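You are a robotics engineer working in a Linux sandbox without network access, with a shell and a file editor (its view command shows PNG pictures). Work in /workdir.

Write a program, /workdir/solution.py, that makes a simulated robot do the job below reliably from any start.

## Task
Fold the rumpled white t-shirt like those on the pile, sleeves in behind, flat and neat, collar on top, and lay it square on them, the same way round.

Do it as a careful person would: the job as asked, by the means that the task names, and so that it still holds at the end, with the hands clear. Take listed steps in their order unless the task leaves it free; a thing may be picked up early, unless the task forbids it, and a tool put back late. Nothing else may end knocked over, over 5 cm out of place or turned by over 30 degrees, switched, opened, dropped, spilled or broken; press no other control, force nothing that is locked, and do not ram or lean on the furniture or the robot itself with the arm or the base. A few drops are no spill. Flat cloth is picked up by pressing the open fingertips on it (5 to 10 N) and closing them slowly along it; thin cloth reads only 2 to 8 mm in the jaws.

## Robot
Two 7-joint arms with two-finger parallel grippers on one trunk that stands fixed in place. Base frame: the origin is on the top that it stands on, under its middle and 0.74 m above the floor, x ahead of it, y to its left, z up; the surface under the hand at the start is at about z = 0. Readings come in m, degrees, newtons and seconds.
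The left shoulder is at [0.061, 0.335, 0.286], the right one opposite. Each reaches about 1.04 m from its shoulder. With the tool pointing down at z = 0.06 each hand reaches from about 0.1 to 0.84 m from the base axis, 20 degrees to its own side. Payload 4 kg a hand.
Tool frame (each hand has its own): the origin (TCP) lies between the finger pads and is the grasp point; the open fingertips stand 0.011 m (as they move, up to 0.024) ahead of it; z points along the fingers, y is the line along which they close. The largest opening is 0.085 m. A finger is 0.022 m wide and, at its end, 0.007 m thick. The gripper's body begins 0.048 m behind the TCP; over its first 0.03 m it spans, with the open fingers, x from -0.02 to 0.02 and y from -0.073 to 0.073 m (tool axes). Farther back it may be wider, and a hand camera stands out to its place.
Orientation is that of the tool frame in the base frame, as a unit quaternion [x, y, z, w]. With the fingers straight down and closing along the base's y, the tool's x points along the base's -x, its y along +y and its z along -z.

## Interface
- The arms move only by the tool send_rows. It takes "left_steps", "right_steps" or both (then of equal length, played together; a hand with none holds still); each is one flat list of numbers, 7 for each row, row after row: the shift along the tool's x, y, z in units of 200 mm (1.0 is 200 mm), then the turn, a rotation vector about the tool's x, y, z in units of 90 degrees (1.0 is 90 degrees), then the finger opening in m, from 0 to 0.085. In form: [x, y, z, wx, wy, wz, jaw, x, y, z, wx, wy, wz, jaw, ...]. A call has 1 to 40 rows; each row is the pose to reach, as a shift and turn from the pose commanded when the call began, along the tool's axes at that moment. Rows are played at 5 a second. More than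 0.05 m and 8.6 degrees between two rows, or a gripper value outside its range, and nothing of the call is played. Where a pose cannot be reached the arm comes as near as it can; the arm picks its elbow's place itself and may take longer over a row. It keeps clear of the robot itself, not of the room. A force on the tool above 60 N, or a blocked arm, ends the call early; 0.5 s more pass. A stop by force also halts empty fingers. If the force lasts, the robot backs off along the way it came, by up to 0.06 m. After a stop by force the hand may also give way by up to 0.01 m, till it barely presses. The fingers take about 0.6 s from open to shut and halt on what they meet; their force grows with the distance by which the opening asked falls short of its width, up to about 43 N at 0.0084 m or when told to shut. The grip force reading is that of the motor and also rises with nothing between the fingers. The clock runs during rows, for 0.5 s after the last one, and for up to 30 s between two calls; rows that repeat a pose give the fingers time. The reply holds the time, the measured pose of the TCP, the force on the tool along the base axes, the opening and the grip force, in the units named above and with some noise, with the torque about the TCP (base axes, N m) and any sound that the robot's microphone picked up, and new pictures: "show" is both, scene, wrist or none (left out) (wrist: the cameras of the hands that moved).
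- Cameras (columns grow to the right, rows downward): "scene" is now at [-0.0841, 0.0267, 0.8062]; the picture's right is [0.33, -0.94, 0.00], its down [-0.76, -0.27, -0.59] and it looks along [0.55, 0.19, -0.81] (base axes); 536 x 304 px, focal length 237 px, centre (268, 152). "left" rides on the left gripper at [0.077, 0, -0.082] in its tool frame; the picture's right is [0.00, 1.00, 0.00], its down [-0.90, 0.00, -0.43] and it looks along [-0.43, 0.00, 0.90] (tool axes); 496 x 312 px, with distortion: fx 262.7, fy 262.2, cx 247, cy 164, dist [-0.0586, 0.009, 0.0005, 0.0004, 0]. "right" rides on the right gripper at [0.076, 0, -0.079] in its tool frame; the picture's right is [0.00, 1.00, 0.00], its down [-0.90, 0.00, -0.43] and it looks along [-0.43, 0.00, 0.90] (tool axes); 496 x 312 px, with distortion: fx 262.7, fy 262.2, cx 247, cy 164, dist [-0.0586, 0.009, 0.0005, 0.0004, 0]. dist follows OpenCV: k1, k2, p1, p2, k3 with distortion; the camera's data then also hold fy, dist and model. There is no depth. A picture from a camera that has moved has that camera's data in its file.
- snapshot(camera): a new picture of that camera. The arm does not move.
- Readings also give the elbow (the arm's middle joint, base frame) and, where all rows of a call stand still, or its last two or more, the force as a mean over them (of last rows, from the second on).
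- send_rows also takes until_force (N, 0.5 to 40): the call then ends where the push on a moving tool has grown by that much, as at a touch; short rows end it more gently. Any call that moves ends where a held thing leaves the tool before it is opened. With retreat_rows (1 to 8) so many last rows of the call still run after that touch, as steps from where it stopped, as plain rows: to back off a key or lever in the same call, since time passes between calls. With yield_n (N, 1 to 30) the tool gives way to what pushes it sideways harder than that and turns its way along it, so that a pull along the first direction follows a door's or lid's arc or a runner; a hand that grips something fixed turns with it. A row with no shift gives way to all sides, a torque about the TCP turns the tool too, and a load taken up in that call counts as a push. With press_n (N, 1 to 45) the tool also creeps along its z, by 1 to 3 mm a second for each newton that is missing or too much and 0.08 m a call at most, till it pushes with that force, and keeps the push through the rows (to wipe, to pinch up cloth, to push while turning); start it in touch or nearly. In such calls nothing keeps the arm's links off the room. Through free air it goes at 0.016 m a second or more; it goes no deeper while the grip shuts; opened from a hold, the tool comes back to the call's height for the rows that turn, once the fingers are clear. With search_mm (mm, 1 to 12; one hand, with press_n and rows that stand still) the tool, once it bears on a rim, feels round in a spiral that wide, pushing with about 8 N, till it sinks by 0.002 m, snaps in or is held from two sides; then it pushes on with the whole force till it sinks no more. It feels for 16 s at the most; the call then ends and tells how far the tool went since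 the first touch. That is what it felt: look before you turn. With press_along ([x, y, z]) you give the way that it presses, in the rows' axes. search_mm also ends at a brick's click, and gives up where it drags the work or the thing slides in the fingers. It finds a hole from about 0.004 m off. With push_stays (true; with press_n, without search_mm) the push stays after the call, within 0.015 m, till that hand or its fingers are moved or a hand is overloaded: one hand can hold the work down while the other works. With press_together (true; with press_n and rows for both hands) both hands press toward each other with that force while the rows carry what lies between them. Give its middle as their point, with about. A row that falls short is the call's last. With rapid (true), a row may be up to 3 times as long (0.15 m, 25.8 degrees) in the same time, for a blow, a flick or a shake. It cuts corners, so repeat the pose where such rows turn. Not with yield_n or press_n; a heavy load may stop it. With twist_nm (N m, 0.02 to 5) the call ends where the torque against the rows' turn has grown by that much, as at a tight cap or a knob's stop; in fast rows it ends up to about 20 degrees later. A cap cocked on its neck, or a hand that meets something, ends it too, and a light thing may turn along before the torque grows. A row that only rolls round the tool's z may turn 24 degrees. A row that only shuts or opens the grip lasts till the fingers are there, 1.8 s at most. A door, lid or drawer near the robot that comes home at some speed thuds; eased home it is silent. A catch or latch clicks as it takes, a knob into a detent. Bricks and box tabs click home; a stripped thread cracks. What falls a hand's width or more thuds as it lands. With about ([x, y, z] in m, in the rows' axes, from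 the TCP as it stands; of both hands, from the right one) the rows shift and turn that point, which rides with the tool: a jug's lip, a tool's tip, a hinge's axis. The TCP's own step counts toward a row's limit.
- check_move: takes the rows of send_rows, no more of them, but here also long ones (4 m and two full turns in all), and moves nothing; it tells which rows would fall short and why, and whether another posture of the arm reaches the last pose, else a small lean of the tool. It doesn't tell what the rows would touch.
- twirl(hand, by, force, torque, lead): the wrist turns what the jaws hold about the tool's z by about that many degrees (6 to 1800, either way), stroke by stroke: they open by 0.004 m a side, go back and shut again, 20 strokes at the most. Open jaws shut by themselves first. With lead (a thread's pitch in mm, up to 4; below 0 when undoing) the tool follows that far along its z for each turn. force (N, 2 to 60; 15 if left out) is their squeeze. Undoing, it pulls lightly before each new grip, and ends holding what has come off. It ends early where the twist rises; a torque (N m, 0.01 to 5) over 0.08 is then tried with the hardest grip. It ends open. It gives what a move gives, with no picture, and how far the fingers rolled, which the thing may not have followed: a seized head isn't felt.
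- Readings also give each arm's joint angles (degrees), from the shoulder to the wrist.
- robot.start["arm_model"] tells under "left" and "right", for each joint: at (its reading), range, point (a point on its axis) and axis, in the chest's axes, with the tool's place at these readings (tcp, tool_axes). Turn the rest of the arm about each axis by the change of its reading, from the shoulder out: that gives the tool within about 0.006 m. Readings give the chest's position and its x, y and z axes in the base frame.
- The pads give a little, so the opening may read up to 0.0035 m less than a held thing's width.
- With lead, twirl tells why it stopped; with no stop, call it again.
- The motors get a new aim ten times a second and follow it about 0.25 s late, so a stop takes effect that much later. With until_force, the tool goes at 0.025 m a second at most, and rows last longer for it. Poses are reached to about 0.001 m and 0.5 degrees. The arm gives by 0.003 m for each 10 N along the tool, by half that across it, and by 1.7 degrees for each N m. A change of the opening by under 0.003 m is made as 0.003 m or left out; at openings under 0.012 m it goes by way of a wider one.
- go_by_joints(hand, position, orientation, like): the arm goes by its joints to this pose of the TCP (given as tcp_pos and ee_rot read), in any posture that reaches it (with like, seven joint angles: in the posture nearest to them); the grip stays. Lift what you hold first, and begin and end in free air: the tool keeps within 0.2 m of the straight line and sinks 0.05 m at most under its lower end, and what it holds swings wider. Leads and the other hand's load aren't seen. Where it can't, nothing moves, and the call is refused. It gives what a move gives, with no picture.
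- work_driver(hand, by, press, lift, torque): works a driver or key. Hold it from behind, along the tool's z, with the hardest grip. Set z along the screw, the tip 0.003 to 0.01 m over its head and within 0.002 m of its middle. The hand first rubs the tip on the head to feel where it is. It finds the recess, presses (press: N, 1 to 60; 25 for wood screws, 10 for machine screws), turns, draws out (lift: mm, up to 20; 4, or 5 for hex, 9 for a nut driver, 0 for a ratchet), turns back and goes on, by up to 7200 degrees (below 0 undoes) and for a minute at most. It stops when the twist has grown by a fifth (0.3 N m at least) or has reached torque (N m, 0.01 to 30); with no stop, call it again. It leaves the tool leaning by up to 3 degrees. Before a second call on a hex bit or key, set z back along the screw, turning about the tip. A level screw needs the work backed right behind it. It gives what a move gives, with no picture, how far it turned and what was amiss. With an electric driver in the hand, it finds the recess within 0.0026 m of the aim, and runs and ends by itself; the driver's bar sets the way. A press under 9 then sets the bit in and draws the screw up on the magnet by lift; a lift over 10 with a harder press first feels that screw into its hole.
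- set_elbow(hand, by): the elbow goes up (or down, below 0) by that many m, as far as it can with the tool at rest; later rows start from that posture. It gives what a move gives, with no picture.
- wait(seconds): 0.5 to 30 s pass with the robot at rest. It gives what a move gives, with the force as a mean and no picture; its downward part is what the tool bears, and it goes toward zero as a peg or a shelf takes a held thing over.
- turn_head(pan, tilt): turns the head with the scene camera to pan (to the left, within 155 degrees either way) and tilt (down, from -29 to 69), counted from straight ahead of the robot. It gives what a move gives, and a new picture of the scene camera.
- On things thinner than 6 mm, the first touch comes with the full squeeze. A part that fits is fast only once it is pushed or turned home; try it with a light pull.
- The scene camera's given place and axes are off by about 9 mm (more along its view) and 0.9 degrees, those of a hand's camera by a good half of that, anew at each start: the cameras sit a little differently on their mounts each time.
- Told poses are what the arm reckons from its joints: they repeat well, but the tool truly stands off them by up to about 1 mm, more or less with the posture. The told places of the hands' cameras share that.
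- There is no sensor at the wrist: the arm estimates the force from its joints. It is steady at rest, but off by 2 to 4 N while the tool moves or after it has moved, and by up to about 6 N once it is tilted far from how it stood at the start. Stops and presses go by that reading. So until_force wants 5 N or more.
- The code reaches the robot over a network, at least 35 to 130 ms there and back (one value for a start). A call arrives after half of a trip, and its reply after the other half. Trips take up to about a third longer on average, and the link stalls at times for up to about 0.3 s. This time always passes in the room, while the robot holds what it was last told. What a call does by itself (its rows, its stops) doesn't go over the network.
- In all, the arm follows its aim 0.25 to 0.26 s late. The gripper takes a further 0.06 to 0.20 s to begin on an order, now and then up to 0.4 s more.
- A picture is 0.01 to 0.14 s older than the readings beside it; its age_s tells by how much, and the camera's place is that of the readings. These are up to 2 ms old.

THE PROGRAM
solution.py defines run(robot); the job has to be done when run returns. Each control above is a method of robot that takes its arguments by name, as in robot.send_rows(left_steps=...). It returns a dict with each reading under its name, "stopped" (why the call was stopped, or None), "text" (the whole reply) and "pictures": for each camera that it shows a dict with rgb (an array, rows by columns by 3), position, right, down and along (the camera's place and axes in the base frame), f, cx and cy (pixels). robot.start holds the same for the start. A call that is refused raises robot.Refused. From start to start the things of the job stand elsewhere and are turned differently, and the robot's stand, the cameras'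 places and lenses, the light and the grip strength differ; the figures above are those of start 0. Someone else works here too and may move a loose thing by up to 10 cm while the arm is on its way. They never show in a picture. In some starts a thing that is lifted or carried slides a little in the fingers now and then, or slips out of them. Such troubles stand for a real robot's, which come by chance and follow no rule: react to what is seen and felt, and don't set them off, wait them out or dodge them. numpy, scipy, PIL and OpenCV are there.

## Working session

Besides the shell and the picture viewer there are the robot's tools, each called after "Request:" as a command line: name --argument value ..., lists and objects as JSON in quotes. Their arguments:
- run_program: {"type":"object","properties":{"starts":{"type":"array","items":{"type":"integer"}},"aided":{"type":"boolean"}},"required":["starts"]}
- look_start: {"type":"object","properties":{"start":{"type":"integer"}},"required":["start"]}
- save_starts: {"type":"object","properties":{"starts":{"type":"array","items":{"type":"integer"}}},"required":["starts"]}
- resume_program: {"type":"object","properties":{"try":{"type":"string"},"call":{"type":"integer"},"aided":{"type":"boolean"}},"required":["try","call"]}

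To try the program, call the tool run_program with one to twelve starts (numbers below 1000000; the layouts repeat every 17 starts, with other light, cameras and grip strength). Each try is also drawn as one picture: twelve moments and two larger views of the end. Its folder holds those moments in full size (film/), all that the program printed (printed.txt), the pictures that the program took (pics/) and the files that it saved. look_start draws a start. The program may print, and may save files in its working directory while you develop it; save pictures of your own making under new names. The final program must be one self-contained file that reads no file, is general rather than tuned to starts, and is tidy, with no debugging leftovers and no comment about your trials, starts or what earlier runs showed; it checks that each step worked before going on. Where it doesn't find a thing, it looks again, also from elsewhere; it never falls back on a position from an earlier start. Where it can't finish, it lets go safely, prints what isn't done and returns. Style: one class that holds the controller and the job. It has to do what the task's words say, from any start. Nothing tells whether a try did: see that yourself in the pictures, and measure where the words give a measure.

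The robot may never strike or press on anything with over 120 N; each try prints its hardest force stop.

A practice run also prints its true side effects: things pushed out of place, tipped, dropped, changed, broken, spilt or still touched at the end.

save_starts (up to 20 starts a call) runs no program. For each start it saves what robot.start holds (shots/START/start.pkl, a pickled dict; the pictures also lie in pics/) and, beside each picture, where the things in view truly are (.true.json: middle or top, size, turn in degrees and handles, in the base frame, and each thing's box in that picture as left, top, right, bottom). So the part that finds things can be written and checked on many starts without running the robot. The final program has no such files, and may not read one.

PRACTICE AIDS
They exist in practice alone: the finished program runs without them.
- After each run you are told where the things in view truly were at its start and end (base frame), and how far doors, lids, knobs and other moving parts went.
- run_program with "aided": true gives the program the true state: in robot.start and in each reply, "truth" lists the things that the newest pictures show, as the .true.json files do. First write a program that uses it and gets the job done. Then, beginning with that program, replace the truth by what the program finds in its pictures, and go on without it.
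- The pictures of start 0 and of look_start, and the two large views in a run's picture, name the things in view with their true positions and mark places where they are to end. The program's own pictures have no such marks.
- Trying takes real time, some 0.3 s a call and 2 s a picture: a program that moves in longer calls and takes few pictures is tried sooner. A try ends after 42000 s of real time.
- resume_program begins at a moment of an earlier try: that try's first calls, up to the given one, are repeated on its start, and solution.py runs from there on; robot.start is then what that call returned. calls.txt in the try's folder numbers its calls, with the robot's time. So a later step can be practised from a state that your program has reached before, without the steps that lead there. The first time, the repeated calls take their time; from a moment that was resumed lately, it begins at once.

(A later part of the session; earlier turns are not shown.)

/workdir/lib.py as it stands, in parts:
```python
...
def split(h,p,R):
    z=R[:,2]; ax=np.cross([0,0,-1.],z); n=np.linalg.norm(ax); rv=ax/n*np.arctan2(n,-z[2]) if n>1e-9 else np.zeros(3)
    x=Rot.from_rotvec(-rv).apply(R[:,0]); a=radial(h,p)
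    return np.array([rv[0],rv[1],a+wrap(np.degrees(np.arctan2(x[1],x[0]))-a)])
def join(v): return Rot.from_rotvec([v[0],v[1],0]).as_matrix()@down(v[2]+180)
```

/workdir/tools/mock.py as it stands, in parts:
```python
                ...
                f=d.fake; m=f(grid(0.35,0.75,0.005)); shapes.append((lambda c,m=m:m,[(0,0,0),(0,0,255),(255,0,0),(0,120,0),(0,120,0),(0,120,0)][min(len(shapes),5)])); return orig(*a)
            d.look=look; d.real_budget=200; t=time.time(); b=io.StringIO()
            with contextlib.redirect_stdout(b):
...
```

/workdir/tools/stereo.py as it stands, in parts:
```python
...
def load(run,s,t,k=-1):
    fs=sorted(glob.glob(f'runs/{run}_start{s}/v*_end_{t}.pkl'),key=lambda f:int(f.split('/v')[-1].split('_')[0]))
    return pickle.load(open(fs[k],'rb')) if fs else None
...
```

```bash
cd /workdir && cut -c1-200 view/mock7D1.txt | grep -v '^\[' | tail -60
```

```text
  File "/workdir/job.py", line 1692, in put_aside
    self.carry(packet, choice)
    ~~~~~~~~~~^^^^^^^^^^^^^^^^
  File "/workdir/dev.py", line 97, in carry
    print('CARRY',f'bite {s.packet_grips(p)[1]:.3f}'); super().carry(p,ch)
                                                       ~~~~~~~~~~~~~^^^^^^
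  File "/workdir/job.py", line 1685, in carry
    self.handle(choice, 0.0003, bite, bite, 0.0052 * (self.misses < 2))
    ~~~~~~~~~~~^^^^^^^^^^^^^^^^^^^^^^^^^^^^^^^^^^^^^^^^^^^^^^^^^^^^^^^^
  File "/workdir/dev.py", line 172, in handle
    super().handle(ch,*a,**k); s.faked=(who,ch)
    ~~~~~~~~~~~~~~^^^^^^^^^^^
  File "/workdir/job.py", line 1128, in handle
    self.approach(choice, opening)
    ~~~~~~~~~~~~~^^^^^^^^^^^^^^^^^
  File "/workdir/dev.py", line 78, in approach
    super().approach(ch,o)
    ~~~~~~~~~~~~~~~~^^^^^^
  File "/workdir/job.py", line 1093, in approach
    raise Mishap("the arms cannot do that there")
job.Mishap: the arms cannot do that there

During handling of the above exception, another exception occurred:

Traceback (most recent call last):
  File "/workdir/tools/mock.py", line 63, in <module>
    try: d.run()
         ~~~~~^^
  File "/workdir/dev.py", line 99, in run
    super().run(); print('FINISHED'); s.truth()
    ~~~~~~~~~~~^^
  File "/workdir/job.py", line 1789, in run
    self.fold_and_stack()
    ~~~~~~~~~~~~~~~~~~~^^
  File "/workdir/job.py", line 1775, in fold_and_stack
    self.stack(self.fold_in_half(self.fold_sides(self.spread_out())))
    ~~~~~~~~~~^^^^^^^^^^^^^^^^^^^^^^^^^^^^^^^^^^^^^^^^^^^^^^^^^^^^^^^
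  File "/workdir/job.py", line 1701, in stack
    with self.recovering():
         ~~~~~~~~~~~~~~~^^
  File "/workdir/job.py", line 1148, in recovering
    self.let_go()
    ~~~~~~~~~~~^^
  File "/workdir/job.py", line 1166, in let_go
    self.move({hand: [p, changed(p, z=max(p[2], HOVER))]})
    ~~~~~~~~~^^^^^^^^^^^^^^^^^^^^^^^^^^^^^^^^^^^^^^^^^^^^^
  File "/workdir/dev.py", line 166, in move
    super().move(ways,show,step)
    ~~~~~~~~~~~~^^^^^^^^^^^^^^^^
  File "/workdir/job.py", line 362, in move
    self.now = self.robot.send_rows(**self.steps_for(part), **({"show": show} if show and last else {}))
               ~~~~~~~~~~~~~~~~~~~~^^^^^^^^^^^^^^^^^^^^^^^^^^^^^^^^^^^^^^^^^^^^^^^^^^^^^^^^^^^^^^^^^^^^^
  File "/workdir/dev.py", line 40, in f
    if s.dev.budget and n['time_s']>s.dev.budget or time.time()-s.dev.t0>s.dev.real_budget: raise TimeoutError
                                                                                            ^^^^^^^^^^^^^^^^^^
TimeoutError
```

```bash
cd /workdir && cut -c1-200 view/mock7D1.txt | grep -v '^\[' | sed -n '1,/TRACE/p' | grep -v -e audit -e '^ ' | tail -50; sed -n 60,175p dev.py | cut -c1-260
```

```text
sides 1.000 0.091 m0.99 0 (-0.000,-0.000) (0.452,0.273)
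HANDLE fold_sides cost 0.6 total 2.0 {'left': ['(0.511,0.155)', 0, '(0.464,0.211)', 0, 0], 'right': ['(0.355,-0.078)', 10, '(0.205,0.073)', 0, 0]}
LOOK (0.293,0.139) area 0.077 cut 0
sides 0.093 0.091 m0.99 0 (-0.000,-0.000) (0.452,0.273)
HANDLE fold_in_half cost 6.7 total 32.1 {'right': ['(0.110,0.088)', 13, '(0.377,0.313)', 0, 6], 'left': ['(0.214,-0.035)', 19, '(0.480,0.192)', 0, 9]}
DRAG 0.0
LOOK (0.381,0.213) area 0.040 cut 0
packet 0.218x0.187 fill 1.00 (0.381,0.213) 40
FAULTS packet frontinf
CARRY bite 0.059
HANDLE carry cost 1035.6 total 1147.2 {'left': ['(0.378,0.300)', 10, '(0.458,0.242)', -47, 0], 'right': ['(0.469,0.192)', 16, '(0.440,0.099)', -47, 9]}
trying again: the arms cannot do that there
LOOK (0.381,0.213) area 0.040 cut 0
packet 0.218x0.187 fill 1.00 (0.381,0.213) 40
FAULTS packet frontinf
CARRY bite 0.059
HANDLE carry cost 1462.4 total 1570.5 {'left': ['(0.375,0.303)', 14, '(0.481,0.183)', -107, 10], 'right': ['(0.469,0.193)', 14, '(0.344,0.126)', -107, 10]}
trying again: the arms cannot do that there
LOOK (0.381,0.213) area 0.040 cut 0
packet 0.218x0.187 fill 1.00 (0.381,0.213) 40
FAULTS packet frontinf
CARRY bite 0.060
HANDLE carry cost 79.9 total 186.5 {'left': ['(0.374,0.302)', 12, '(0.500,0.163)', -92, 9], 'right': ['(0.468,0.192)', 12, '(0.382,0.073)', -92, 9]}
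trying again: the arms cannot do that there
LOOK (0.381,0.213) area 0.040 cut 0
packet 0.218x0.187 fill 1.00 (0.381,0.213) 40
FAULTS packet frontinf
SLIDE (0.466,0.739) -> (0.469,0.513) loaded False
PUSH ['left'] cost 0.1 [('(0.544,0.853)', -6), ('(0.442,0.691)', 0)]
PUSH ['left'] cost 0.0 [('(0.272,0.705)', 0), ('(0.377,0.602)', 0)]
SLID None (0.469,0.513) -44
LOOK (0.381,0.213) area 0.040 cut 0
packet 0.218x0.187 fill 1.00 (0.381,0.213) 40
FAULTS packet frontinf
CARRY bite 0.060
HANDLE carry cost 1525.6 total 1633.2 {'left': ['(0.376,0.302)', 12, '(0.398,0.226)', -62, 9], 'right': ['(0.471,0.190)', 21, '(0.342,0.089)', -62, 9]}
trying again: the arms cannot do that there
LOOK (0.381,0.213) area 0.040 cut 0
packet 0.218x0.187 fill 1.00 (0.381,0.213) 40
FAULTS packet frontinf
CARRY bite 0.060
HANDLE carry cost 1027.4 total 1138.0 {'left': ['(0.378,0.300)', 10, '(0.459,0.246)', -47, 10], 'right': ['(0.469,0.193)', 14, '(0.440,0.103)', -47, 0]}
trying again: the arms cannot do that there
LOOK (0.381,0.213) area 0.040 cut 0
packet 0.218x0.187 fill 1.00 (0.381,0.213) 40
FAULTS packet frontinf
CARRY bite 0.060
HANDLE carry cost 79.9 total 185.2 {'left': ['(0.374,0.302)', 12, '(0.500,0.163)', -92, 9], 'right': ['(0.468,0.192)', 12, '(0.382,0.073)', -92, 9]}
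trying again: the arms cannot do that there
TRACE Traceback (most recent call last):
        print('box' if s.loaded else 'pilebox',who,b and f'{c2(b.centre)} {deg(b.way)} {b.length:.3f}x{b.width:.3f} z {a[2]:.3f} fill {b.fill:.2f}',[(t['centre'],t['yaw']) for t in s.now.get('truth') or [] if 'yaw' in t])
        if b and s.loaded and s.save and not s.dry:
            s.truth(); s.dump(); s.shoot('on'); s.keep('load',draw(s,s.view,SimpleNamespace(origin=0,way=1,rest=[]),lambda at:box_distance(at,s.pile),half=0.2))
        return b
    def measure_pile(s,c):
        r=super().measure_pile(c); b=s.pile
        if r: print(f'pile {c2(b.centre)} {deg(b.way)} {b.length:.3f}x{b.width:.3f} top {b.top:.3f}')
        return r
    def feel_pile(s):
        t=s.pile.top; super().feel_pile(); print(f'FELT {t:.3f} -> {s.pile.top:.4f}')
    def calibrate(s,h,t):
        super().calibrate(h,t); print('CALIB',h,np.round(s.camera_shifts.get(h,[9]),4))
    def dump(s):
        v=s.view; pickle.dump((v.cells[0,0],v.rgb.astype('u1'),np.packbits(v.mask),np.packbits(v.seen),np.packbits(v.ink),np.packbits(v.free)),open(f'look{s.robot.n:03d}.pkl','wb'))
    def slide_pile(s,goal,*a):
        print('SLIDE',c2(s.pile.centre),'->',c2(goal),'loaded',s.loaded); r=super().slide_pile(goal,*a); print('SLID',r,c2(s.pile.centre),deg(s.pile.way)); return r
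    def approach(s,ch,o):
        if o>0.08: print('PUSH',ch.hands,f'cost {ch.cost:.1f}',[(c2(place(p)),int(np.degrees(dot(place(p[4:]),1j*ch.inward[0])))) for p in ch.poses[0][[1,3]]])
        super().approach(ch,o)
    def insist_on(s,f,l):
        print('FAULTS',callers(1)[0],' '.join(f'{k}{v:.2f}' for k,v in f.items()))
        if s.dry:
            if s.fault and 'overhang' in f: s.fault-=1; raise Misshapen('mock')
            return
        if 'overhang' in f and s.save:
            pile=s.pile; local=(s.view.cells[s.view.mask]-pile.centre)/pile.way
            print('OVERHANG',np.round(np.array([np.percentile(p,[0.3,99.7]) for p in (local.real,local.imag)])*[-1,1]+CELL-np.array([[pile.length],[pile.width]])/2,3).tolist())
            with s.recovering():
                h=list(s.now['pictures'])[0]; keep=s.view; out=unit(pile.centre-BASE[h])
                off=min((0.17j*out,-0.17j*out),key=lambda o:abs(pile.centre+o-0.35))
                s.watch(pile.centre+off,0.33,[h]); s.shoot('obl'); s.view=keep
        super().insist_on(f,l)
    def packet(s,*a):
        b=super().packet(*a); s.last_packet=b; return b
    def plan_carrying(s,p,centre,way,level):
        s.carry_args=(centre,np.broadcast_to(way,len(centre)),level); return super().plan_carrying(p,centre,way,level)
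    def carry(s,p,ch):
        print('CARRY',f'bite {s.packet_grips(p)[1]:.3f}'); super().carry(p,ch)
    def run(s):
        super().run(); print('FINISHED'); s.truth()
        while s.loaded and not s.dry:
            s.inspect()
            if not s.offing or time.time()-s.t0>s.real_budget-3000: break
            print('not good enough: again'); s.fold_and_stack(); print('FINISHED'); s.truth()
    def look(s,*a):
        v=super().look(*a); print('LOOK',c2(v.centre),f'area {v.mask.sum()*CELL**2:.3f} cut {len(v.cut)}'); s.truth(); s.view=v
        if s.save and not s.dry: s.dump()
        return v
    def flaws(s,v,sh):
        r=super().flaws(v,sh); t=f'flat m{sh.match:.2f} e{sh.miss*1e3:.1f} '+' '.join(f'{k[:3]}{x:.1f}' for k,x in r.items()); print(t,c2(sh.origin),deg(sh.way))
        if 'shape' not in r: s.keep('flat',draw(s,v,sh,s.pattern_distance,txt=t))
        return r
    def recognise(s,v):
        s.fit=f=super().recognise(v); print(f'crease m{f.match:.2f} e{f.miss*1e3:.1f}',np.round(f.rest,2)); return f
    def plan_laying(s,v,pairs,wanted):
        f=s.fit; t=' '.join(p.name+('-up' if dot(p.front,p.inward)>0 else '-down') for p in pairs); print('pairs',t)
        if pairs: s.keep('pair',draw(s,v,f,lambda at,a,d:s.creased_distance(at,np.exp(1j*a),d),[h for p in pairs for h in p.held],txt=f'm{f.match:.2f} '+t))
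        s.pairs=pairs; r=super().plan_laying(v,pairs,wanted)
        if r: print('laid by',r.name,'drag',r.drag,'cost',r.cost.round(1),'best folding place cost',s.folding_places[2].min().round(2))
        return r
    def refit(s,v,sh,side):
        f=super().refit(v,sh,side); t=f'sides {f.reach[1]:.3f} {f.reach[-1]:.3f} m{f.match:.2f} {deg(f.way/sh.way)} {c2((f.origin-sh.origin)/sh.way)}'; print(t,c2(f.origin))
        s.keep('side',draw(s,v,f,lambda at,a:np.max([s.pattern_distance(at),at.imag-f.reach[1],-at.imag-f.reach[-1]],axis=0),txt=t)); return f
    def box_round(s,v,m,*a):
        b=super().box_round(v,m,*a); who=callers(1)[0]
        if who in('packet',):
            t=f'{b.length:.3f}x{b.width:.3f} fill {b.fill:.2f}'; print('packet',t,c2(b.centre),deg(b.way))
            s.keep(who,draw(s,v,SimpleNamespace(origin=0,way=1,rest=[]),lambda at:box_distance(at,b),txt=t,centre=b.centre))
        return b
    def inspect(s):
        s.pile_has_moved(); c=s.pile.centre; h=min(HANDS,key=lambda h:abs(place(s.pose_of(h))-c)); out=unit(c-BASE[h])
        for i,(off,z) in enumerate(((0,0.3),(0.2j,0.3),(-0.2j,0.3))):
            with s.recovering():
                if s.room(c+off*out,False)>-0.15: s.watch(c+off*out,z,[h]); s.shoot(f'side{i}')
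        with s.recovering():
            e=pose(c-out*0.3,0.17,np.angle(out),out*np.radians(72),0.085); q=s.follow(h,s.posture(h,e),np.array([e,e]))[-1]
            if s.strain(h,q,e)[0]<6: s.travel({h:q,OTHER[h]:s.parking(OTHER[h],q[None],c)[0]}); s.move({h:[s.pose_of(h)]},'wrist'); s.shoot('low')
            s.watch(c,0.42,[h])
    def shoot(s,tag):
        for h in s.now['pictures']: p=s.picture(h); s.keep('end_'+tag,np.asarray(p['rgb'])); pickle.dump((p,vars(s.pile)),open(f'v{s.pic:02d}_end_{tag}.pkl','wb'))
    def top_view(s,cam,cells,*a,**k):
        v=super().top_view(cam,cells,*a,**k)
        if s.dry and s.fake and cam!='scene' and not {'find_pile','measure_pile','box_in_view','check_walls','calibrate'}&set(callers()):
            v.cloth,v.ink=s.fake(cells); v.rgb[v.cloth]=220
        return v
    def holds(s,h):
        return (s.jaw[h]==0) if s.dry else super().holds(h)
    def still_there(s,*a):
        r=super().still_there(*a)
        if not r: print('   not there!')
        return r or s.dry
    def audit(s,Q):
        n=max(len(q) for q in Q.values()); Q={h:Q[h] if h in Q else np.tile(s.joints(h),(n,1)) for h in HANDS}
        (a,A),(b,B)=(s.strain(h,Q[h]) for h in HANDS); c=s.clash(A[:,None],B[:,None])[:,0,0]
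        if max(a.max(),b.max(),c.max())>1.5:
            print(f'   audit {callers(3)}: left {a.max():.1f}@{a.argmax()} right {b.max():.1f}@{b.argmax()} clash {c.max():.1f}@{c.argmax()} of {len(a)}')
        s.costs.append(max(a.max(),b.max(),c.max()))
    def route(s,goals):
        moves=super().route(goals); keep=s.now; s.now=dict(keep)
        for h,q in moves:
            s.audit({h:np.linspace(s.joints(h),q,25)}); s.now[h+'_joint angles']=np.degrees(q)
        s.now=keep; return moves
    def move(s,ways,show=None,step=0.044):
        rows=s.rows_through(ways,0.044); s.audit({h:s.follow(h,s.joints(h),r) for h,r in rows.items()})
        if s.dry and not s.mock and 'push_pile' not in callers():
            ways={h:[changed(p,z=max(p[2],0.1)) for p in w] for h,w in ways.items()}
        super().move(ways,show,step)
    def handle(s,ch,*a,**k):
        who=callers(1)[0].replace('spread_out','lay_face_down'); s.chosen=ch
        print('HANDLE',who,f'cost {ch.cost:.1f} total {ch.total:.1f}',{str(h):[c2(place(w[1])),int(np.degrees(abs(place(w[1][4:])))),c2(place(w[-3])),int(np.degrees(w[-1][3]-w[0][3])),int(np.degrees(abs(place(w[-3][4:]))))] for h,w in zip(ch.hands,ch.poses)})
        if who=='fold_in_half': print('DRAG',ch.drag)
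        if who in('draw_out','open_up'): s.keep(who,draw(s,s.view,pts=place(ch.poses[:,1]),txt=f'{who} c{ch.cost:.1f}'))
        super().handle(ch,*a,**k); s.faked=(who,ch)
        if not s.dry: return
        ends=place(ch.poses[:,-3]); go=unit(np.mean(ends-place(ch.poses[:,-4])))
        ink=lambda l:(np.abs(l-0.27)<0.05)
```

```bash
cd /workdir && cut -c1-200 view/mock7D1.txt | grep -v '^\[' | sed -n '1,/fold_in_half/p' | grep -v -e audit -e '^ ' | head -60; rm -rf /tmp/oldw; mkdir -p /tmp/oldw/view; cp -r tools dev.py /tmp/oldw/; cp old_job10.py /tmp/oldw/job.py; ln -s /workdir/shots /tmp/oldw/shots; head -8 tools/mock.py | cut -c1-200
```

```text
LOOK (0.338,0.494) area 0.036 cut 0
flat m0.37 e11.9 shainf (0.272,0.787) -55
crease m0.60 e4.5 [1.57 0.02]
pairs 
HANDLE draw_out cost 0.5 total -1.9 {'left': ['(0.405,0.424)', 0, '(0.133,-0.047)', -92, 0]}
LOOK (0.315,0.058) area 0.060 cut 0
HANDLE open_up cost 5.6 total 5.7 {'left': ['(0.138,-0.044)', 0, '(0.055,0.120)', 15, 21], 'right': ['(0.494,0.157)', 0, '(0.345,0.405)', 15, 32]}
LOOK (0.291,0.188) area 0.104 cut 0
flat m0.78 e4.9 shainf (0.041,0.242) -8
crease m0.99 e0.6 [2.49 0.09]
pairs shoulders-up
laid by shoulders drag 0.065 cost 17.7 best folding place cost 31.62
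HANDLE draw_out cost 0.5 total -2.1 {'left': ['(0.309,-0.005)', 0, '(0.133,-0.047)', -62, 0]}
LOOK (0.315,0.058) area 0.060 cut 0
HANDLE open_up cost 5.6 total 5.7 {'left': ['(0.138,-0.044)', 0, '(0.055,0.120)', 15, 21], 'right': ['(0.494,0.157)', 0, '(0.345,0.405)', 15, 32]}
LOOK (0.275,0.171) area 0.104 cut 0
flat m0.77 e4.9 shainf (0.221,0.422) -82
crease m0.99 e0.7 [3.79 0.09]
pairs shoulders-up
laid by shoulders drag 0.065 cost 19.3 best folding place cost 31.62
HANDLE draw_out cost 0.7 total -2.1 {'left': ['(0.359,0.410)', 0, '(0.324,-0.107)', -159, 10]}
LOOK (0.373,0.097) area 0.060 cut 0
HANDLE open_up cost 11.9 total 13.6 {'right': ['(0.326,-0.102)', 0, '(0.303,-0.128)', -32, 10], 'left': ['(0.418,0.297)', 0, '(0.588,0.163)', -32, 21]}
LOOK (0.356,0.093) area 0.105 cut 0
flat m0.79 e4.9 shainf (0.606,0.036) 171
crease m0.99 e0.7 [2.49 0.09]
pairs shoulders-up
laid by shoulders drag 0.13 cost 6.1 best folding place cost 31.62
HANDLE lay_face_down cost 6.1 total 57.2 {'right': ['(0.232,-0.034)', 0, '(0.030,0.151)', -133, 0], 'left': ['(0.269,0.209)', 9, '(0.189,-0.057)', -133, 10]}
LOOK (0.242,0.139) area 0.139 cut 0
flat m1.00 e1.0 ple0.0 cor0.0 end0.0 sle0.1 pla1.0 (0.414,0.261) -145
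crease m1.00 e1.0 [0.42 0.21]
pairs shoulders-down hem-down
laid by shoulders drag 0.13 cost 9.2 best folding place cost 31.62
HANDLE lay_face_down cost 9.2 total 110.1 {'left': ['(0.193,-0.047)', 0, '(0.259,-0.059)', 9, 0], 'right': ['(0.048,0.157)', 0, '(0.076,0.124)', 9, 0]}
LOOK (0.291,0.137) area 0.139 cut 0
flat m1.00 e1.0 ple0.0 cor0.0 end0.0 sle0.1 pla1.9 (0.452,0.273) -140
crease m1.00 e0.9 [3.22 0.23]
pairs shoulders-down hem-down
laid by shoulders drag 0.13 cost 9.2 best folding place cost 31.62
HANDLE lay_face_down cost 9.2 total 114.1 {'left': ['(0.260,-0.053)', 0, '(0.259,-0.059)', 4, 0], 'right': ['(0.098,0.137)', 0, '(0.076,0.124)', 4, 0]}
LOOK (0.291,0.137) area 0.139 cut 0
flat m1.00 e1.0 ple0.0 cor0.0 end0.0 sle0.1 pla1.9 (0.452,0.273) -140
crease m1.00 e0.9 [3.22 0.23]
pairs shoulders-down hem-down
laid by shoulders drag 0.13 cost 9.2 best folding place cost 31.62
HANDLE lay_face_down cost 9.2 total 118.1 {'left': ['(0.260,-0.053)', 0, '(0.259,-0.059)', 4, 0], 'right': ['(0.098,0.137)', 0, '(0.076,0.124)', 4, 0]}
LOOK (0.291,0.137) area 0.139 cut 0
flat m1.00 e1.0 ple0.0 cor0.0 end0.0 sle0.1 pla1.9 (0.452,0.273) -140
crease m1.00 e0.9 [3.22 0.23]
pairs shoulders-down hem-down
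laid by shoulders drag 0.13 cost 9.2 best folding place cost 31.62
HANDLE lay_face_down cost 9.2 total 122.1 {'left': ['(0.260,-0.053)', 0, '(0.259,-0.059)', 4, 0], 'right': ['(0.098,0.137)', 0, '(0.076,0.124)', 4, 0]}
LOOK (0.291,0.137) area 0.139 cut 0
flat m1.00 e1.0 ple0.0 cor0.0 end0.0 sle0.1 pla1.9 (0.452,0.273) -140
HANDLE fold_sides cost 4.0 total 4.0 {'left': ['(0.348,0.354)', 10, '(0.392,0.296)', 0, 0], 'right': ['(0.078,0.228)', 21, '(0.220,0.054)', 0, 0]}
LOOK (0.317,0.108) area 0.108 cut 0
sides 1.000 0.091 m0.99 0 (-0.000,-0.000) (0.452,0.273)
HANDLE fold_sides cost 0.6 total 2.0 {'left': ['(0.511,0.155)', 0, '(0.464,0.211)', 0, 0], 'right': ['(0.355,-0.078)', 10, '(0.205,0.073)', 0, 0]}
LOOK (0.293,0.139) area 0.077 cut 0
import sys,pickle,time,json,io,contextlib; sys.path[:0]=['/workdir','/workdir/tools']
from dev import *
class Refused(Exception): pass
class Mock:
    Refused=Refused
    def __init__(s,k):
        s.start=pickle.load(open(f'shots/{k}/start.pkl','rb')); s.s=dict(s.start); s.active=0
    def reply(s,show=()):
```

```bash
cd /tmp/oldw && sed -i "s#'/workdir'#'/tmp/oldw'#; s#/workdir/tools#/tmp/oldw/tools#" tools/mock.py && sed -i 's/d.real_budget=200/d.real_budget=260/' tools/mock.py /workdir/tools/mock.py; export OMP_NUM_THREADS=1 OPENBLAS_NUM_THREADS=1; (python3 -u tools/mock.py 7,4,8 "[('D',1)]" "dict(fault=0)" > view/old.txt 2>&1 &) ; cd /workdir; python3 -u tools/mock.py 4,8,6,0 "[('D',1)]" "dict(fault=0)" > view/mockA.txt 2>&1; sleep 20; for f in /tmp/oldw/view/old.txt view/mockA.txt; do echo $f; grep -v audit $f | sed "s/[(',]//g; s/)/,/g" | cut -c1-260; done; grep -h 'laid by' /tmp/oldw/view/mock7D1.txt
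```

```text
/tmp/oldw/view/old.txt
costs [_out 0.5, n_up 5.6, _out 0.5, n_up 5.6, _out 0.7, n_up 11.9, down 6.1, ides 4.5, ides 0.0, half 6.5, PUSH 0.1, PUSH 0.0, arry 3.8, PUSH 4.8, PUSH 1.6,]
== 7 D 1 cpu 91 sim 589 active 111 carries 11 max 19.1
costs [_out 1.8, n_up 10.9, _out 2.4, n_up 10.9, down 7.5, down 3.8, down 6.8, ides 2.8, ides 3.6, half 2.0, PUSH 0.0, PUSH 0.0, arry 2.3, PUSH 1.6, PUSH 1.8,]
== 4 D 1 cpu 89 sim 440 active 116 carries 11 max 8.8
costs [_out 0.4, n_up 1.6, down 4.4, down 10.1, down 6.7, ides 2.0, ides 4.6, half 0.6, arry 1.7,]
== 8 D 1 cpu 78 sim 362 active 91 carries 9 max 10.5
view/mockA.txt
costs [_out 1.8, n_up 10.9, _out 2.4, n_up 10.9, down 7.5, down 3.8, down 6.8, ides 2.8, ides 3.6, half 2.0, PUSH 0.0, PUSH 0.0, arry 2.3, PUSH 1.6, PUSH 1.8,]
== 4 D 1 cpu 88 sim 440 active 116 carries 11 max 8.8
costs [_out 0.4, n_up 1.6, down 4.4, down 10.1, down 6.7, ides 2.0, ides 4.6, half 0.8, arry 1.7,]
== 8 D 1 cpu 83 sim 362 active 91 carries 9 max 10.5
costs [_out 0.5, n_up 8.4, down 9.6, ides 1.3, ides 1.6, half 5.1, PUSH 0.0, PUSH 0.0, arry 2.9, PUSH 1.7, PUSH 1.6,]
== 6 D 1 cpu 62 sim 392 active 65 carries 7 max 9.9
costs [_out 0.3, n_up 4.3, down 7.9, down 5.1, ides 0.4, ides 0.2, half 2.8, PUSH 0.0, PUSH 0.0, arry 1.5, PUSH 1.6, PUSH 1.7,]
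== 0 D 1 cpu 78 sim 382 active 81 carries 8 max 7.3
laid by shoulders drag 0.065 cost 17.7 best folding place cost 31.11
laid by shoulders drag 0.065 cost 19.3 best folding place cost 31.11
laid by shoulders drag 0.13 cost 6.1 best folding place cost 31.11
laid by hem drag 0.065 cost 37.2 best folding place cost 31.11
```

```bash
cd /workdir && python3 - <<'EOF'
import pickle,numpy as np
L=pickle.load(open('tools/layouts.pkl','rb'))
for k in range(17):
    l=L[k]; print(k,[(int(np.degrees(np.angle(n))),round(d,2),w) for n,d,w in l['edges']],'pile',np.round(l['pile']['centre'],2),int(np.degrees(np.angle(l['pile']['way']))),'heap',np.round(l['heap'],2))
EOF
cp /tmp/oldw/view/m7.png view/s.png
```

```text
0 [(45, 1.02, False), (135, 0.27, False), (-135, 0.76, True), (-45, 0.52, True)] pile (0.5+0.67j) -43 heap (0.44+0.3j)
1 [(45, 0.69, False), (135, 0.27, False), (-135, 1.04, True), (-45, 0.54, True)] pile (0.32+0.42j) -39 heap (0.19+0.13j)
2 [(44, 0.98, False), (134, 0.28, False), (-136, 0.82, True), (-46, 0.54, True)] pile (0.48+0.6j) -42 heap (0.38+0.32j)
3 [(1, 0.75, True), (91, 0.4, False), (-179, 0.06, False), (-89, 1.2, True)] pile (0.25+0.23j) 1 heap (0.24-0.06j)
4 [(46, 0.37, False), (136, 1.03, True), (-134, 0.42, True), (-44, 0.7, False)] pile (0.47-0.28j) -131 heap (0.17-0.14j)
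5 [(45, 0.37, False), (135, 0.83, True), (-135, 0.44, True), (-45, 0.9, False)] pile (0.65-0.37j) -142 heap (0.34-0.29j)
6 [(45, 0.94, False), (135, 0.37, False), (-135, 0.8, True), (-45, 0.43, True)] pile (0.46+0.64j) -45 heap (0.28+0.38j)
7 [(45, 1.03, False), (135, 0.36, False), (-135, 0.71, True), (-45, 0.42, True)] pile (0.47+0.74j) -44 heap (0.34+0.49j)
8 [(44, 0.38, False), (134, 0.92, True), (-136, 0.43, True), (-46, 0.79, False)] pile (0.58-0.28j) -139 heap (0.27-0.19j)
9 [(45, 1.01, False), (135, 0.27, False), (-135, 0.75, True), (-45, 0.53, True)] pile (0.59+0.56j) -39 heap (0.45+0.31j)
10 [(46, 0.36, False), (136, 1.08, True), (-134, 0.45, True), (-44, 0.7, False)] pile (0.48-0.26j) -138 heap (0.18-0.14j)
11 [(45, 0.94, False), (135, 0.27, False), (-135, 0.8, True), (-45, 0.54, True)] pile (0.6+0.5j) -46 heap (0.37+0.28j)
12 [(46, 0.35, False), (136, 0.84, True), (-134, 0.43, True), (-44, 0.9, False)] pile (0.65-0.34j) -126 heap (0.33-0.29j)
13 [(45, 1.02, False), (135, 0.33, False), (-135, 0.76, True), (-45, 0.5, True)] pile (0.49+0.68j) -44 heap (0.38+0.34j)
14 [(46, 0.95, False), (136, 0.31, False), (-135, 0.77, True), (-44, 0.49, True)] pile (0.56+0.58j) -49 heap (0.33+0.34j)
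15 [(45, 1.0, False), (135, 0.32, False), (-135, 0.76, True), (-45, 0.49, True)] pile (0.45+0.68j) -38 heap (0.41+0.35j)
16 [(46, 0.37, False), (136, 1.05, True), (-134, 0.44, True), (-44, 0.7, False)] pile (0.52-0.25j) -126 heap (0.21-0.09j)
```

View /workdir/view/s.png

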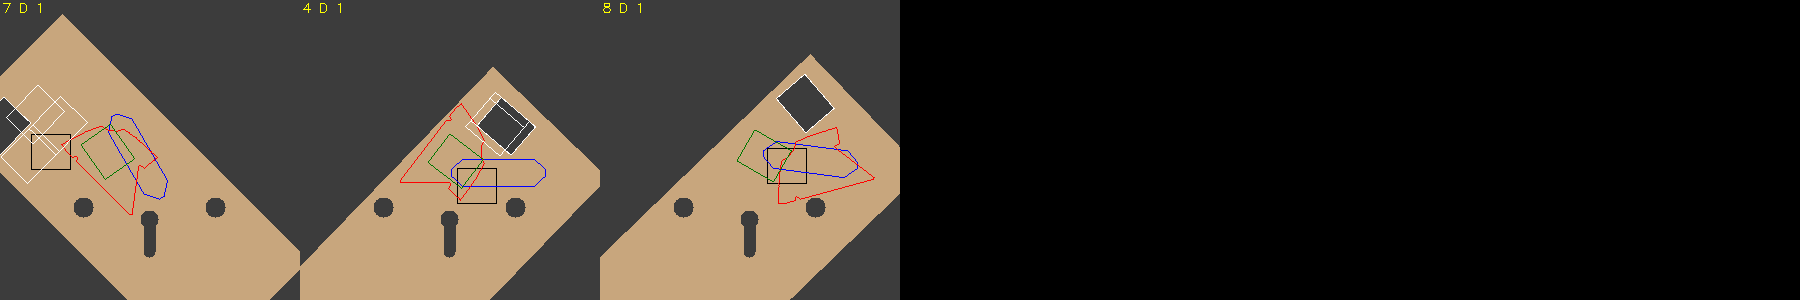

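```bash
cd /workdir && python3 - <<'EOF'
import glob,re
for d in sorted(glob.glob('runs/03[34]_start*')):
    out=[]; L=open(d+'/log.txt').read().split('\n')
    for i,l in enumerate(L):
        m=re.match(r'flat m\S+ e\S+ ple(\S+) cor(\S+) end(\S+) sle(\S+) pla(\S+)',l)
        if m:
            v=[float(x) for x in m.groups()]
            nxt=next((x for x in L[i:] if x.startswith('HANDLE')),'HANDLE none cost 0 total 0').split()
            if v[4]>=0.9: out.append(f'{max(v[:4]):.1f}/{v[4]:.1f}>{nxt[1][:6]}{float(nxt[5]):.0f}')
    print(d[5:],int(d[-3:])%17,' '.join(out))
EOF
```

```text
033_start510 0 
033_start511 1 
033_start513 3 
033_start514 4 
033_start515 5 
033_start516 6 
033_start517 7 
033_start518 8 
033_start520 10 
033_start522 12 
033_start523 13 
033_start526 16 
034_start528 1 
034_start529 2 
034_start531 4 0.2/1.2>lay_fa32
034_start532 5 
034_start534 7 0.6/0.9>fold_s3
034_start535 8 0.0/1.2>lay_fa54 0.0/1.1>lay_fa82 0.0/7.5>lay_fa36 1.2/4.0>lay_fa29 0.5/0.9>fold_s3
034_start536 9 
034_start537 10 1.1/4.5>lay_fa90 0.8/8.4>lay_fa63 0.1/1.1>fold_s4
034_start538 11 
034_start540 13 0.1/1.5>lay_fa19
034_start541 14 0.1/1.2>lay_fa29
034_start542 15 0.1/10.4>lay_fa21
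```

```bash
cd /workdir && for d in runs/034_start534 runs/033_start517; do echo $d; grep -E '^(HANDLE|flat|laid|not good|trying|FINI|SLIDE)' $d/log.txt | sed -E 's/\{.*//; s/HANDLE //; s/ best folding place cost//' | cut -c1-80 | awk '{printf "%s | ", $0} END{print ""}' | cut -c1-7000; done
```

```text
runs/034_start534
trying again: the left hand cannot get there: it found no way there; nothing mov | flat m0.32 e11.7 shainf (0.016,0.576) 4 | draw_out cost 0.6 total -7.4  | open_up cost 1.1 total 3.2  | flat m0.54 e11.1 shainf (0.499,0.268) -93 | draw_out cost 0.5 total -5.1  | open_up cost 3.7 total 7.7  | flat m0.67 e9.9 shainf (0.537,-0.007) 156 | laid by shoulders drag 0.13 cost 21.4 18.03 | draw_out cost 0.6 total -5.6  | open_up cost 4.6 total 8.6  | flat m0.79 e9.4 shainf (0.195,0.318) -61 | laid by hem drag 0.13 cost 55.2 18.03 | draw_out cost 0.5 total -5.6  | open_up cost 8.6 total 9.1  | flat m0.58 e12.9 shainf (0.475,0.204) -161 | laid by shoulders drag 0.065 cost 9.6 18.03 | lay_face_down cost 9.6 total 53.5  | flat m0.93 e4.9 ple0.9 cor0.0 end0.0 sle0.0 pla0.6 (0.257,-0.086) 83 | laid by hem drag 0.13 cost 10.6 18.03 | fold_sides cost 2.8 total 2.8  | fold_sides cost 7.3 total 8.7  | fold_in_half cost 5.1 total 14.5  | SLIDE (0.465,0.742) -> (0.412,0.459) loaded False | not good enough: the folded shirt is not neat (bulges) | SLIDE (0.411,0.461) -> (0.465,0.742) loaded False | flat m0.29 e11.4 shainf (-0.036,-0.011) 30 | draw_out cost 0.5 total -5.1  | draw_out cost 0.6 total 0.6  | draw_out cost 0.5 total 0.5  | open_up cost 6.1 total 6.5  | flat m0.62 e12.9 shainf (0.228,0.459) -90 | draw_out cost 0.5 total -5.3  | open_up cost 3.4 total 7.4  | flat m0.77 e9.4 shainf (0.195,0.298) -60 | laid by hem drag 0.065 cost 17.0 18.03 | draw_out cost 0.4 total -6.3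  | open_up cost 3.2 total 7.3  | flat m0.72 e9.3 shainf (0.526,0.031) 162 | laid by shoulders drag 0.065 cost 18.0 18.03 | draw_out cost 1.7 total -4.5  | draw_out cost 0.5 total 1.0  | open_up cost 4.7 total 8.6  | flat m0.67 e10.3 shainf (0.523,0.047) 164 | laid by shoulders drag 0.065 cost 17.3 18.03 | draw_out cost 0.5 total -6.1  | open_up cost 7.6 total 11.6  | flat m0.76 e9.3 shainf (0.227,0.271) -62 | laid by hem drag 0.13 cost 36.4 18.03 | draw_out cost 0.5 total -2.8  | open_up cost 4.8 total 8.8  | flat m0.77 e9.2 shainf (0.214,0.286) -61 | laid by hem drag 0.065 cost 16.4 18.03 | draw_out cost 0.5 total -6.2  | open_up cost 4.9 total 6.9  | flat m0.73 e9.0 shainf (0.180,0.194) -38 | laid by hem drag 0.13 cost 46.3 18.03 | draw_out cost 0.5 total -6.9  | open_up cost 5.6 total 7.7  | flat m0.65 e10.7 shainf (0.631,0.174) -174 | laid by shoulders drag 0.13 cost 19.2 18.03 | draw_out cost 0.5 total -6.8  | open_up cost 5.5 total 5.8  | flat m0.42 e13.0 shainf (-0.054,0.373) -18 | draw_out cost 0.6 total -3.9  | open_up cost 3.3 total 7.3  | flat m0.77 e8.9 shainf (0.297,-0.116) 82 | laid by shoulders drag 0.065 cost 9.6 18.03 | lay_face_down cost 9.6 total 53.0  | flat m0.93 e5.3 ple0.0 cor0.6 end0.0 sle0.0 pla0.9 (0.256,-0.086) 81 | laid by hem drag 0.13 cost 10.5 18.03 | fold_sides cost 1.5 total 2.9  | fold_sides cost 9.2 total 12.0  | fold_in_half cost 1.9 total 12.2  | SLIDE (0.460,0.745) -> (0.497,0.432) loaded False | carry cost 6.5 total 9.4  | SLIDE (0.495,0.437) -> (0.465,0.742) loaded True | FINISHED | 
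runs/033_start517
flat m0.33 e11.7 shainf (0.016,0.570) 6 | draw_out cost 0.5 total -7.0  | open_up cost 4.5 total 5.6  | flat m0.53 e13.5 shainf (0.567,-0.179) 118 | draw_out cost 0.5 total -5.8  | open_up cost 4.0 total 8.3  | flat m0.72 e9.9 shainf (0.223,-0.162) 77 | laid by shoulders drag 0.13 cost 5.1 22.17 | lay_face_down cost 5.1 total 47.5  | flat m0.92 e6.0 ple1.9 cor0.4 end0.3 pla2.4 (0.432,0.235) -143 | laid by hem drag 0.065 cost 11.8 22.17 | lay_face_down cost 11.8 total 47.5  | trying again: the arms have no clear way there | trying again: the arms have no clear way there | trying again: the arms have no clear way there | flat m0.94 e4.2 ple0.0 cor0.0 end0.2 pla2.2 (0.256,-0.088) 84 | laid by shoulders drag 0.065 cost 10.6 22.17 | draw_out cost 2.0 total -5.0  | open_up cost 3.2 total 5.4  | flat m0.52 e12.8 shainf (0.686,0.088) 170 | laid by shoulders drag 0.065 cost 9.4 22.17 | lay_face_down cost 9.4 total 56.7  | trying again: a move ended early: stopped in row 9 (right hand): the held thing  | flat m0.32 e13.3 shainf (0.873,0.025) 136 | draw_out cost 0.9 total -2.8  | open_up cost 1.1 total 3.2  | flat m0.62 e11.0 shainf (0.289,0.027) 29 | draw_out cost 0.5 total -5.9  | draw_out cost 0.5 total 1.0  | open_up cost 8.2 total 8.4  | flat m0.68 e11.4 shainf (-0.031,0.336) -23 | laid by shoulders drag 0.065 cost 8.6 22.17 | lay_face_down cost 8.6 total 149.2  | flat m0.91 e7.6 ple4.7 cor0.5 end1.0 pla64.2 (0.212,-0.085) 72 | laid by shoulders drag 0.065 cost 9.6 22.17 | lay_face_down cost 9.6 total 60.7  | flat m0.93 e5.8 ple3.2 cor0.2 end0.5 pla0.5 (0.277,-0.075) 85 | laid by shoulders drag 0.065 cost 9.5 22.17 | draw_out cost 0.7 total -4.0  | draw_out cost 0.5 total 0.5  | draw_out cost 0.5 total 0.5  | open_up cost 2.7 total 4.5  | flat m0.62 e11.7 shainf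 (0.209,0.008) 4 | draw_out cost 0.5 total -6.7  | open_up cost 6.0 total 10.3  | flat m0.60 e12.1 shainf (0.149,0.013) -16 | draw_out cost 0.5 total -1.7  | draw_out cost 0.4 total 0.7  | open_up cost 2.1 total 6.4  | flat m0.51 e11.7 shainf (0.505,0.002) -169 | draw_out cost 1.8 total -5.0  | open_up cost 4.5 total 6.2  | flat m0.71 e13.5 shainf (0.613,0.131) -175 | laid by shoulders drag 0.13 cost 8.8 22.17 | lay_face_down cost 8.8 total 55.6  | flat m0.95 e4.2 ple0.0 cor0.0 end0.0 pla2.6 (0.422,0.239) -143 | laid by shoulders drag 0.13 cost 9.0 22.17 | lay_face_down cost 9.0 total 59.4  | flat m0.93 e5.4 ple0.0 cor0.0 end0.0 pla1.4 (0.437,0.236) -144 | fold_sides cost 1.6 total 1.6  | fold_sides cost 0.0 total 0.0  | fold_in_half cost 10.0 total 15.3  | trying again: a move ended early: out of reach | fold_in_half cost 11.7 total 25.8  | trying again: the right hand cannot get there: it found no way there; nothing mo | fold_in_half cost 15.8 total 122.1  | trying again: the arms cannot do that there | fold_in_half cost 13.6 total 121.9  | trying again: the arms cannot do that there | fold_in_half cost 15.6 total 122.2  | trying again: the arms cannot do that there | not good enough: the shirt could not be folded in half | flat m0.55 e14.1 shainf (0.187,-0.073) 69 | draw_out cost 0.4 total -10.6  | 
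```

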